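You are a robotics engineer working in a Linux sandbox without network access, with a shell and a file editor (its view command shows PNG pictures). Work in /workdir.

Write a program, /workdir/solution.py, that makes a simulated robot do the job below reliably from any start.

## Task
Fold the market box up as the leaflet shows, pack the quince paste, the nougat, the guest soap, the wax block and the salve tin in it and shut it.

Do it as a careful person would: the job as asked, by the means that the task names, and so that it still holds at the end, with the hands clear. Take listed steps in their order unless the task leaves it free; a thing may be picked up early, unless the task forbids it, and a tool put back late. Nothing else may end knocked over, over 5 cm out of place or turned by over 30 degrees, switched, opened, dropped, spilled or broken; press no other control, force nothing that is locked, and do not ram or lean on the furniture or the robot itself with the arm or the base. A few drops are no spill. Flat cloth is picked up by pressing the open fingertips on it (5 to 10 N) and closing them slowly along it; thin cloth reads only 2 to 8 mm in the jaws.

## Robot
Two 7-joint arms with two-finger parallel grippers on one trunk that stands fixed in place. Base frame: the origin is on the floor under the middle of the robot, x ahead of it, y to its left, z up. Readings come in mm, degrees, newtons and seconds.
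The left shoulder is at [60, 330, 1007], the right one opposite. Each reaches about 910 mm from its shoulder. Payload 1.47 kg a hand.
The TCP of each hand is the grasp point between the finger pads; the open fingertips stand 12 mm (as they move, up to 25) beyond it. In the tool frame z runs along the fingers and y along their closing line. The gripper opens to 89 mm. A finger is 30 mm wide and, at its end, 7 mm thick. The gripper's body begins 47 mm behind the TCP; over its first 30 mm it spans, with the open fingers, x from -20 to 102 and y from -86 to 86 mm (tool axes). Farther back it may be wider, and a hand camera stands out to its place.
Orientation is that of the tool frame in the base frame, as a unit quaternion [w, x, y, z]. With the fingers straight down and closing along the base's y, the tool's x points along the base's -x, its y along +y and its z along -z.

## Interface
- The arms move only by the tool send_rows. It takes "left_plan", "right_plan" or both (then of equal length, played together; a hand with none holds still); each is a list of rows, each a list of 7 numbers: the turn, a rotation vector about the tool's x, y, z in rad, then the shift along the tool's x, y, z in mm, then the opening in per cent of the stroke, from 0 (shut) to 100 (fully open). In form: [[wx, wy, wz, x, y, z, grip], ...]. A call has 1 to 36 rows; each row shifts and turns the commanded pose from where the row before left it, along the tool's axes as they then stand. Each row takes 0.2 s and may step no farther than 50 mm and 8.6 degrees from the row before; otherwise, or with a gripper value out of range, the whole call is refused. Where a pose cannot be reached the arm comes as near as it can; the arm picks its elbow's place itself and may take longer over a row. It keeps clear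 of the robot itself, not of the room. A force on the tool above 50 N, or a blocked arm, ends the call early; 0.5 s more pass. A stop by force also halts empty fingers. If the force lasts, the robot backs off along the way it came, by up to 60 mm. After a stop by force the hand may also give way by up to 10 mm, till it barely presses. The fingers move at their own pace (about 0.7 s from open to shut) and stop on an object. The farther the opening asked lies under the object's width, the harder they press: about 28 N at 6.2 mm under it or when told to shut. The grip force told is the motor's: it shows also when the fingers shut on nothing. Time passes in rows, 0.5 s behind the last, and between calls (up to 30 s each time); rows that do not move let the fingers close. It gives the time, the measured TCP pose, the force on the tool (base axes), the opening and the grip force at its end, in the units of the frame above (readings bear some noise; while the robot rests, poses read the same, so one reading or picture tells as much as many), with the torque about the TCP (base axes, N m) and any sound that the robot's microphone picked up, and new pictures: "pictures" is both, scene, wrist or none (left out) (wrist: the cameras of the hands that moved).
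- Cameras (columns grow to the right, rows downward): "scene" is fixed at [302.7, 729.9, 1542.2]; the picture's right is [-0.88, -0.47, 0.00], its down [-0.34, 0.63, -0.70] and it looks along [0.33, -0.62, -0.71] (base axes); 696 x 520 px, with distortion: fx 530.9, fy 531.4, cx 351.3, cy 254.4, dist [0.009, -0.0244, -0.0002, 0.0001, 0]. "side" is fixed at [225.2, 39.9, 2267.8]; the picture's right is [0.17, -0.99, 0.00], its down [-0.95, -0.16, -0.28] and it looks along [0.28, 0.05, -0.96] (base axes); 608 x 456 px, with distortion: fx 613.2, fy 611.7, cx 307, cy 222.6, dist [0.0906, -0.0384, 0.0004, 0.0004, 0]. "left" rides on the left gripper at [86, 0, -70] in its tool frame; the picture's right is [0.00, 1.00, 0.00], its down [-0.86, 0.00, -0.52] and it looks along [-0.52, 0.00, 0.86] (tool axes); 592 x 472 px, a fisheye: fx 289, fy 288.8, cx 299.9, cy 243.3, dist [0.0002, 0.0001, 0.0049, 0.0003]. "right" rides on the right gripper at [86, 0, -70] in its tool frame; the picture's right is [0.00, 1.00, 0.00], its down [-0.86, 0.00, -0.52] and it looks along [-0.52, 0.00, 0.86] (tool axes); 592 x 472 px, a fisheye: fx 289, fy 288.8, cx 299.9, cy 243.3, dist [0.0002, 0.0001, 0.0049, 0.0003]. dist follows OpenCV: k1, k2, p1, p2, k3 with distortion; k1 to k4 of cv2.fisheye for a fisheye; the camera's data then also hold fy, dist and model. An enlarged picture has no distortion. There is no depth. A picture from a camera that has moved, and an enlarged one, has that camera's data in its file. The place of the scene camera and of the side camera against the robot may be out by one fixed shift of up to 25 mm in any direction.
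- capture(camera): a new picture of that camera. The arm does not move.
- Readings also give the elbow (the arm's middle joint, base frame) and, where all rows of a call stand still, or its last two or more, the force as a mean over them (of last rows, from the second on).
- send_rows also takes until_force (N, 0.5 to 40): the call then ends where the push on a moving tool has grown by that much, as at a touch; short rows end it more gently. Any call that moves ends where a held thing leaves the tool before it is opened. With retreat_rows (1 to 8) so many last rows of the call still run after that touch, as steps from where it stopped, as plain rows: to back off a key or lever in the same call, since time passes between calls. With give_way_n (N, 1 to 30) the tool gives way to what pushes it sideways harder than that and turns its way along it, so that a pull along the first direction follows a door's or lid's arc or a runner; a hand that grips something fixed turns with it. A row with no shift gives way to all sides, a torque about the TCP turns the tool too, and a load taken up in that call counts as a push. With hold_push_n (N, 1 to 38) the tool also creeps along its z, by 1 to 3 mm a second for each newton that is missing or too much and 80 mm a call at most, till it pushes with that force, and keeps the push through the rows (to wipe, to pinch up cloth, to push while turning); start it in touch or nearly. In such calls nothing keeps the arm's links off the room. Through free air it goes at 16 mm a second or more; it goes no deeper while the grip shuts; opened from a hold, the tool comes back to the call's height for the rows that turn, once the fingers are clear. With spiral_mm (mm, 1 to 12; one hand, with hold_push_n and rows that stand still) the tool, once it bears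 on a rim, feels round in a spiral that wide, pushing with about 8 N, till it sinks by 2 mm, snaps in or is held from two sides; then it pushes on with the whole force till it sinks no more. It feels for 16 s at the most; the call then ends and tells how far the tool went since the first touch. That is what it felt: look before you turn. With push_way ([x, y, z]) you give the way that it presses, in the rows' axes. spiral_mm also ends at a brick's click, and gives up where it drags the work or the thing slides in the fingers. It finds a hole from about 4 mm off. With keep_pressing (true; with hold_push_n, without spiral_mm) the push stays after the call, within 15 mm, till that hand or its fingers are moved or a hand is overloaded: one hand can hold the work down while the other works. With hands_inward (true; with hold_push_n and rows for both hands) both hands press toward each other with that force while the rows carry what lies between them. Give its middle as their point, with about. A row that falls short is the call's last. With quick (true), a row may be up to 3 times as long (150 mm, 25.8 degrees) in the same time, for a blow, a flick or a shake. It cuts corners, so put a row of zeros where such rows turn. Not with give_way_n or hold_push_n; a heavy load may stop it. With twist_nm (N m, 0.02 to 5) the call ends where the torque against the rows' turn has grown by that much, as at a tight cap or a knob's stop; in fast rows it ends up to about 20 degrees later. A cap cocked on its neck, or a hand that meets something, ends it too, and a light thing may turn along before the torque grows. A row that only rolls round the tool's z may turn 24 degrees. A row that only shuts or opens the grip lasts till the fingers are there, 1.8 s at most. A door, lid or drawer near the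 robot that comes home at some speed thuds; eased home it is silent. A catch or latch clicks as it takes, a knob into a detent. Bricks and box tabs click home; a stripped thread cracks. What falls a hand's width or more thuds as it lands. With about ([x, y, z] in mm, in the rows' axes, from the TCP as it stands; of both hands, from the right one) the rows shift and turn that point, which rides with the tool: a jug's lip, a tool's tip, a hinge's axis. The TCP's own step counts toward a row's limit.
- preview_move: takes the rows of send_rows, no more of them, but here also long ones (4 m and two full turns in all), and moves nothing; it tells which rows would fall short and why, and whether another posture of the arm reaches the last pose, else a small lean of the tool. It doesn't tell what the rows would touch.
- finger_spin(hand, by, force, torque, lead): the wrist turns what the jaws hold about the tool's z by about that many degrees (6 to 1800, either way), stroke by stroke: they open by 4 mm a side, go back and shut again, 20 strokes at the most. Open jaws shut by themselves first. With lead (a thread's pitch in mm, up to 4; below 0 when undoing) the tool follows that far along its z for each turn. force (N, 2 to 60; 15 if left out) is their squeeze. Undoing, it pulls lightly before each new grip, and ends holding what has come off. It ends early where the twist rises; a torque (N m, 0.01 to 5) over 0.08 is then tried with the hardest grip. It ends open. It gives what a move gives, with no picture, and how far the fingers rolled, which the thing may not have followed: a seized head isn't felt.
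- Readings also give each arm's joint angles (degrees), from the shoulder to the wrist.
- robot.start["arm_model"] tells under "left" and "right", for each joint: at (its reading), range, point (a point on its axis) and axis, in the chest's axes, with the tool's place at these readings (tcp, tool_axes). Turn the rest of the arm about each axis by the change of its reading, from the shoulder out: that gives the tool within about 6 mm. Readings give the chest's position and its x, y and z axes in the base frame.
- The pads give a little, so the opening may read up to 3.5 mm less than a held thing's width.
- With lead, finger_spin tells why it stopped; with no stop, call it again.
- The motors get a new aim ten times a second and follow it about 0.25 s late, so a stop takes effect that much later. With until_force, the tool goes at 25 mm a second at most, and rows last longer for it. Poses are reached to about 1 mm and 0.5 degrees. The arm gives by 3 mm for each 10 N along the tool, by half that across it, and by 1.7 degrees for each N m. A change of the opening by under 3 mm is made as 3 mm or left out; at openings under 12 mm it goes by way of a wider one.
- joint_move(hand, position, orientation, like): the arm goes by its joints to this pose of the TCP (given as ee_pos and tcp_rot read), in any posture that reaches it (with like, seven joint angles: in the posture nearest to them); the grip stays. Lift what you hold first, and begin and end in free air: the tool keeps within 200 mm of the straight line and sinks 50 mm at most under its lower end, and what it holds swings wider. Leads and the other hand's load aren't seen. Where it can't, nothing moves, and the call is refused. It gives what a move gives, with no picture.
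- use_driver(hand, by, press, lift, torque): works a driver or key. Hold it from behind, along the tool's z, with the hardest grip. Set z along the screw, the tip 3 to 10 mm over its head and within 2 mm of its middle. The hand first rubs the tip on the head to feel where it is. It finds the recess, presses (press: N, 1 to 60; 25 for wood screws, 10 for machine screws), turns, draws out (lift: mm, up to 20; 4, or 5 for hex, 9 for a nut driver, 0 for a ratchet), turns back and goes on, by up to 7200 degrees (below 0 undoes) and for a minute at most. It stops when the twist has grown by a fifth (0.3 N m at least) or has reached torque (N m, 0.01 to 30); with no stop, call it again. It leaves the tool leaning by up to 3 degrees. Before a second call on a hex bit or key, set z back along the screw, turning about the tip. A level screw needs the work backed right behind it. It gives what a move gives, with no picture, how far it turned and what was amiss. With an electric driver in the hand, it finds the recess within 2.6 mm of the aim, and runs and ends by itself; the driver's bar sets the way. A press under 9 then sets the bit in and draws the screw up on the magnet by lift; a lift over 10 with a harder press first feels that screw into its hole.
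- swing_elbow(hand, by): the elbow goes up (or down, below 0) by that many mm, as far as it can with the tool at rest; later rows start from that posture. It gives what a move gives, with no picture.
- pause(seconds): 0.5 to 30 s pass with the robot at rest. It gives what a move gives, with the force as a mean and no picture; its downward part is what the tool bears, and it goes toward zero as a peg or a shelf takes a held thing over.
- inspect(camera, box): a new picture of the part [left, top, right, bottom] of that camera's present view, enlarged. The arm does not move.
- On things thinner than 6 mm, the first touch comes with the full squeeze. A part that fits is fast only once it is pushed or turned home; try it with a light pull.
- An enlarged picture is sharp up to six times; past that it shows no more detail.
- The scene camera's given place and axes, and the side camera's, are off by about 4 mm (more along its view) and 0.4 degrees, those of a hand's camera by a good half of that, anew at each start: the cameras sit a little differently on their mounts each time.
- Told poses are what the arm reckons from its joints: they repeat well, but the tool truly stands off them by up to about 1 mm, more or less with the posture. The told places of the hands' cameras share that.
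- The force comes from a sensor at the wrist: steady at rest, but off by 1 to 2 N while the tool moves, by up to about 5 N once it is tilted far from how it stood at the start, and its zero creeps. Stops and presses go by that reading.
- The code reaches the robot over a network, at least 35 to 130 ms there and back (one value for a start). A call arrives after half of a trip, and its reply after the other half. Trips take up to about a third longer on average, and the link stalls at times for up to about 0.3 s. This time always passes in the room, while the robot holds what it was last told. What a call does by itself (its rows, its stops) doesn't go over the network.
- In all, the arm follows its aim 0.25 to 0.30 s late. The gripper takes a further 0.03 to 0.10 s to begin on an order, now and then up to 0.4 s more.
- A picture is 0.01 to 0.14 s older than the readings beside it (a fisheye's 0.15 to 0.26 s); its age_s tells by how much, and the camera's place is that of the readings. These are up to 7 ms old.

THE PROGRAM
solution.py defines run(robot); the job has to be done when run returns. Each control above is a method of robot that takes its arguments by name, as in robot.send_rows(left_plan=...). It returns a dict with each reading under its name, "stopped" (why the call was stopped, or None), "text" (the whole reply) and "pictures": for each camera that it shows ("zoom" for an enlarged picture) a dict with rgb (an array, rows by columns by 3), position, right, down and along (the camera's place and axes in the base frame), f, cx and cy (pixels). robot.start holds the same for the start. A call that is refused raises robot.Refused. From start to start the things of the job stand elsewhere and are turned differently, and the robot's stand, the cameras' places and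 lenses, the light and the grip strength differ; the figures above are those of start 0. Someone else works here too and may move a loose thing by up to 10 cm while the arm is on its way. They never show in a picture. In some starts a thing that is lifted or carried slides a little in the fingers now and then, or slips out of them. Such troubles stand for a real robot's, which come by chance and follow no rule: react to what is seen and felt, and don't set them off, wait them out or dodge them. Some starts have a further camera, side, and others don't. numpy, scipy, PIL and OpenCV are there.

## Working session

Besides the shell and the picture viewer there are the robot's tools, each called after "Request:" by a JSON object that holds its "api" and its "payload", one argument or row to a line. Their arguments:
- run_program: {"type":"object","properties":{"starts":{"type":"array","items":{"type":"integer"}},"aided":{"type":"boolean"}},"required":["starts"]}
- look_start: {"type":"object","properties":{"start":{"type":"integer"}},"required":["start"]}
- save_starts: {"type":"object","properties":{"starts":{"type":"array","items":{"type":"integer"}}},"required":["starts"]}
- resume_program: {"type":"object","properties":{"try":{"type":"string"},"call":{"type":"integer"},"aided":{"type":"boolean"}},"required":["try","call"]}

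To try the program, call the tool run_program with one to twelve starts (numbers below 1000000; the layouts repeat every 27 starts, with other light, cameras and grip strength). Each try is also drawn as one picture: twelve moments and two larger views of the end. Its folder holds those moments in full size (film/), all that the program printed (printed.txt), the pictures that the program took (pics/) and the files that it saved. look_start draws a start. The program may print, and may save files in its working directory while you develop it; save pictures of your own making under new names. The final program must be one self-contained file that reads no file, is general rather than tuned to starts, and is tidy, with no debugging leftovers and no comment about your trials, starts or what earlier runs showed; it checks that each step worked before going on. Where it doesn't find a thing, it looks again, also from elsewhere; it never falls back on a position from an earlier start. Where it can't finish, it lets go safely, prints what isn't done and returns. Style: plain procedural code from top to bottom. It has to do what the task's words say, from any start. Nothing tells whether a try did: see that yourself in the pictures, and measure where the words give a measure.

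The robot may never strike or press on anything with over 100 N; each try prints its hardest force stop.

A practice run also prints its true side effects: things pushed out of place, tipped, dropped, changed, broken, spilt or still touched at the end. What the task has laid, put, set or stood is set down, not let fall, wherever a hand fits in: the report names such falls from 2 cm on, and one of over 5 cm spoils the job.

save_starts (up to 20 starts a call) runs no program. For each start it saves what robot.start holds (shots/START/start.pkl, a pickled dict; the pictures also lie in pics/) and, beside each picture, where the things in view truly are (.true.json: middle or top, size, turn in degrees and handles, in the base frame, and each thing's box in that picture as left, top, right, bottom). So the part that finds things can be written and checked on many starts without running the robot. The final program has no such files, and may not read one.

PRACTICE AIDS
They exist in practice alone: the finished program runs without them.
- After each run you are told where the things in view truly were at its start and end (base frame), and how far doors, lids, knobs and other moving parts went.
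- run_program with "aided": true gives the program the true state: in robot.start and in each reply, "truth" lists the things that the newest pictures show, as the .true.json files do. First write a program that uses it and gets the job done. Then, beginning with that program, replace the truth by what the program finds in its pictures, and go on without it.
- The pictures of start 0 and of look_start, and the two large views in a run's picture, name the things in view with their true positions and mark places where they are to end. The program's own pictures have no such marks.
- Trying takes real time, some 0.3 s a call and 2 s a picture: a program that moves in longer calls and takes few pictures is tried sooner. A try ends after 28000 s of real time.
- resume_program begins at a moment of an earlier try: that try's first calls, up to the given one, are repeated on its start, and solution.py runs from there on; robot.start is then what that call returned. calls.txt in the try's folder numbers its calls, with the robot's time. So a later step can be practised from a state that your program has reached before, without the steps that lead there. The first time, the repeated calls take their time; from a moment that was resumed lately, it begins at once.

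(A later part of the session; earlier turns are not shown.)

View /workdir/view/ends.png

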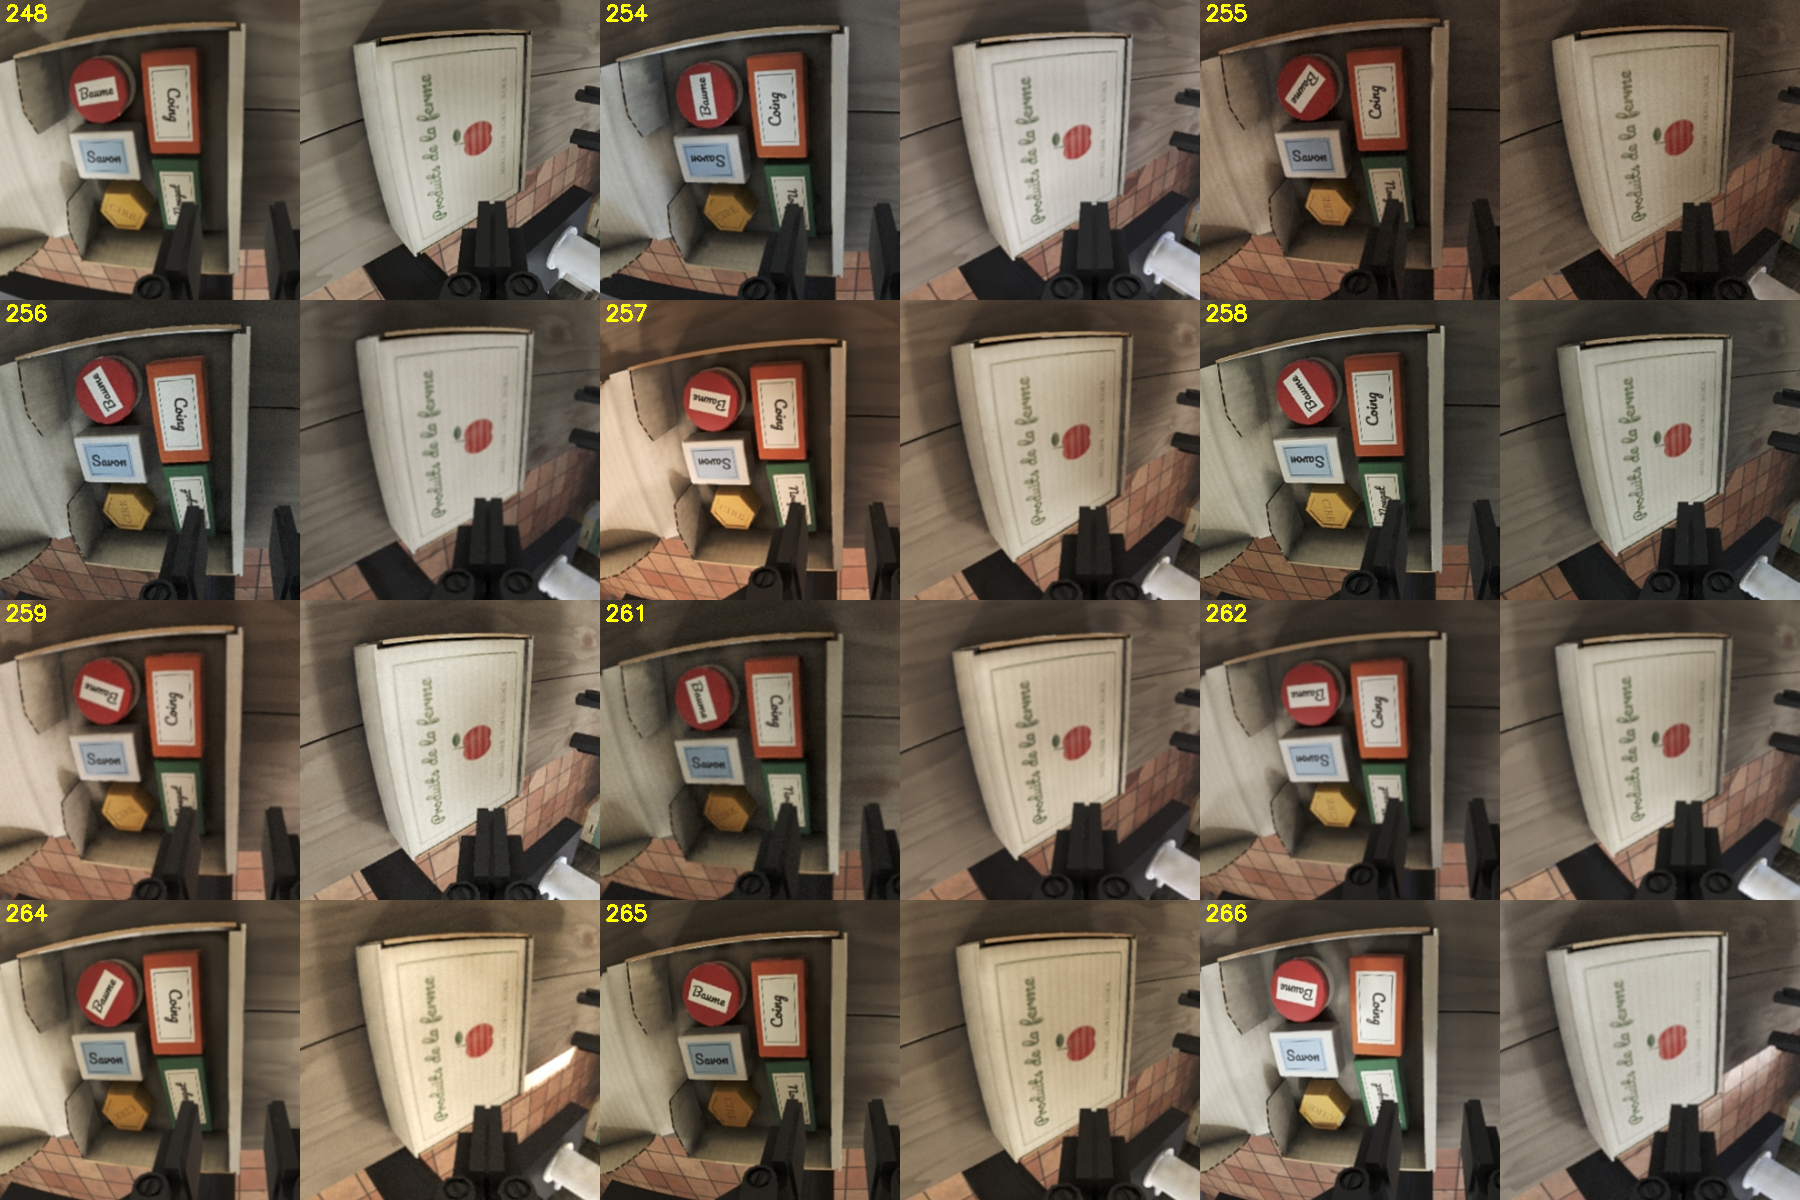

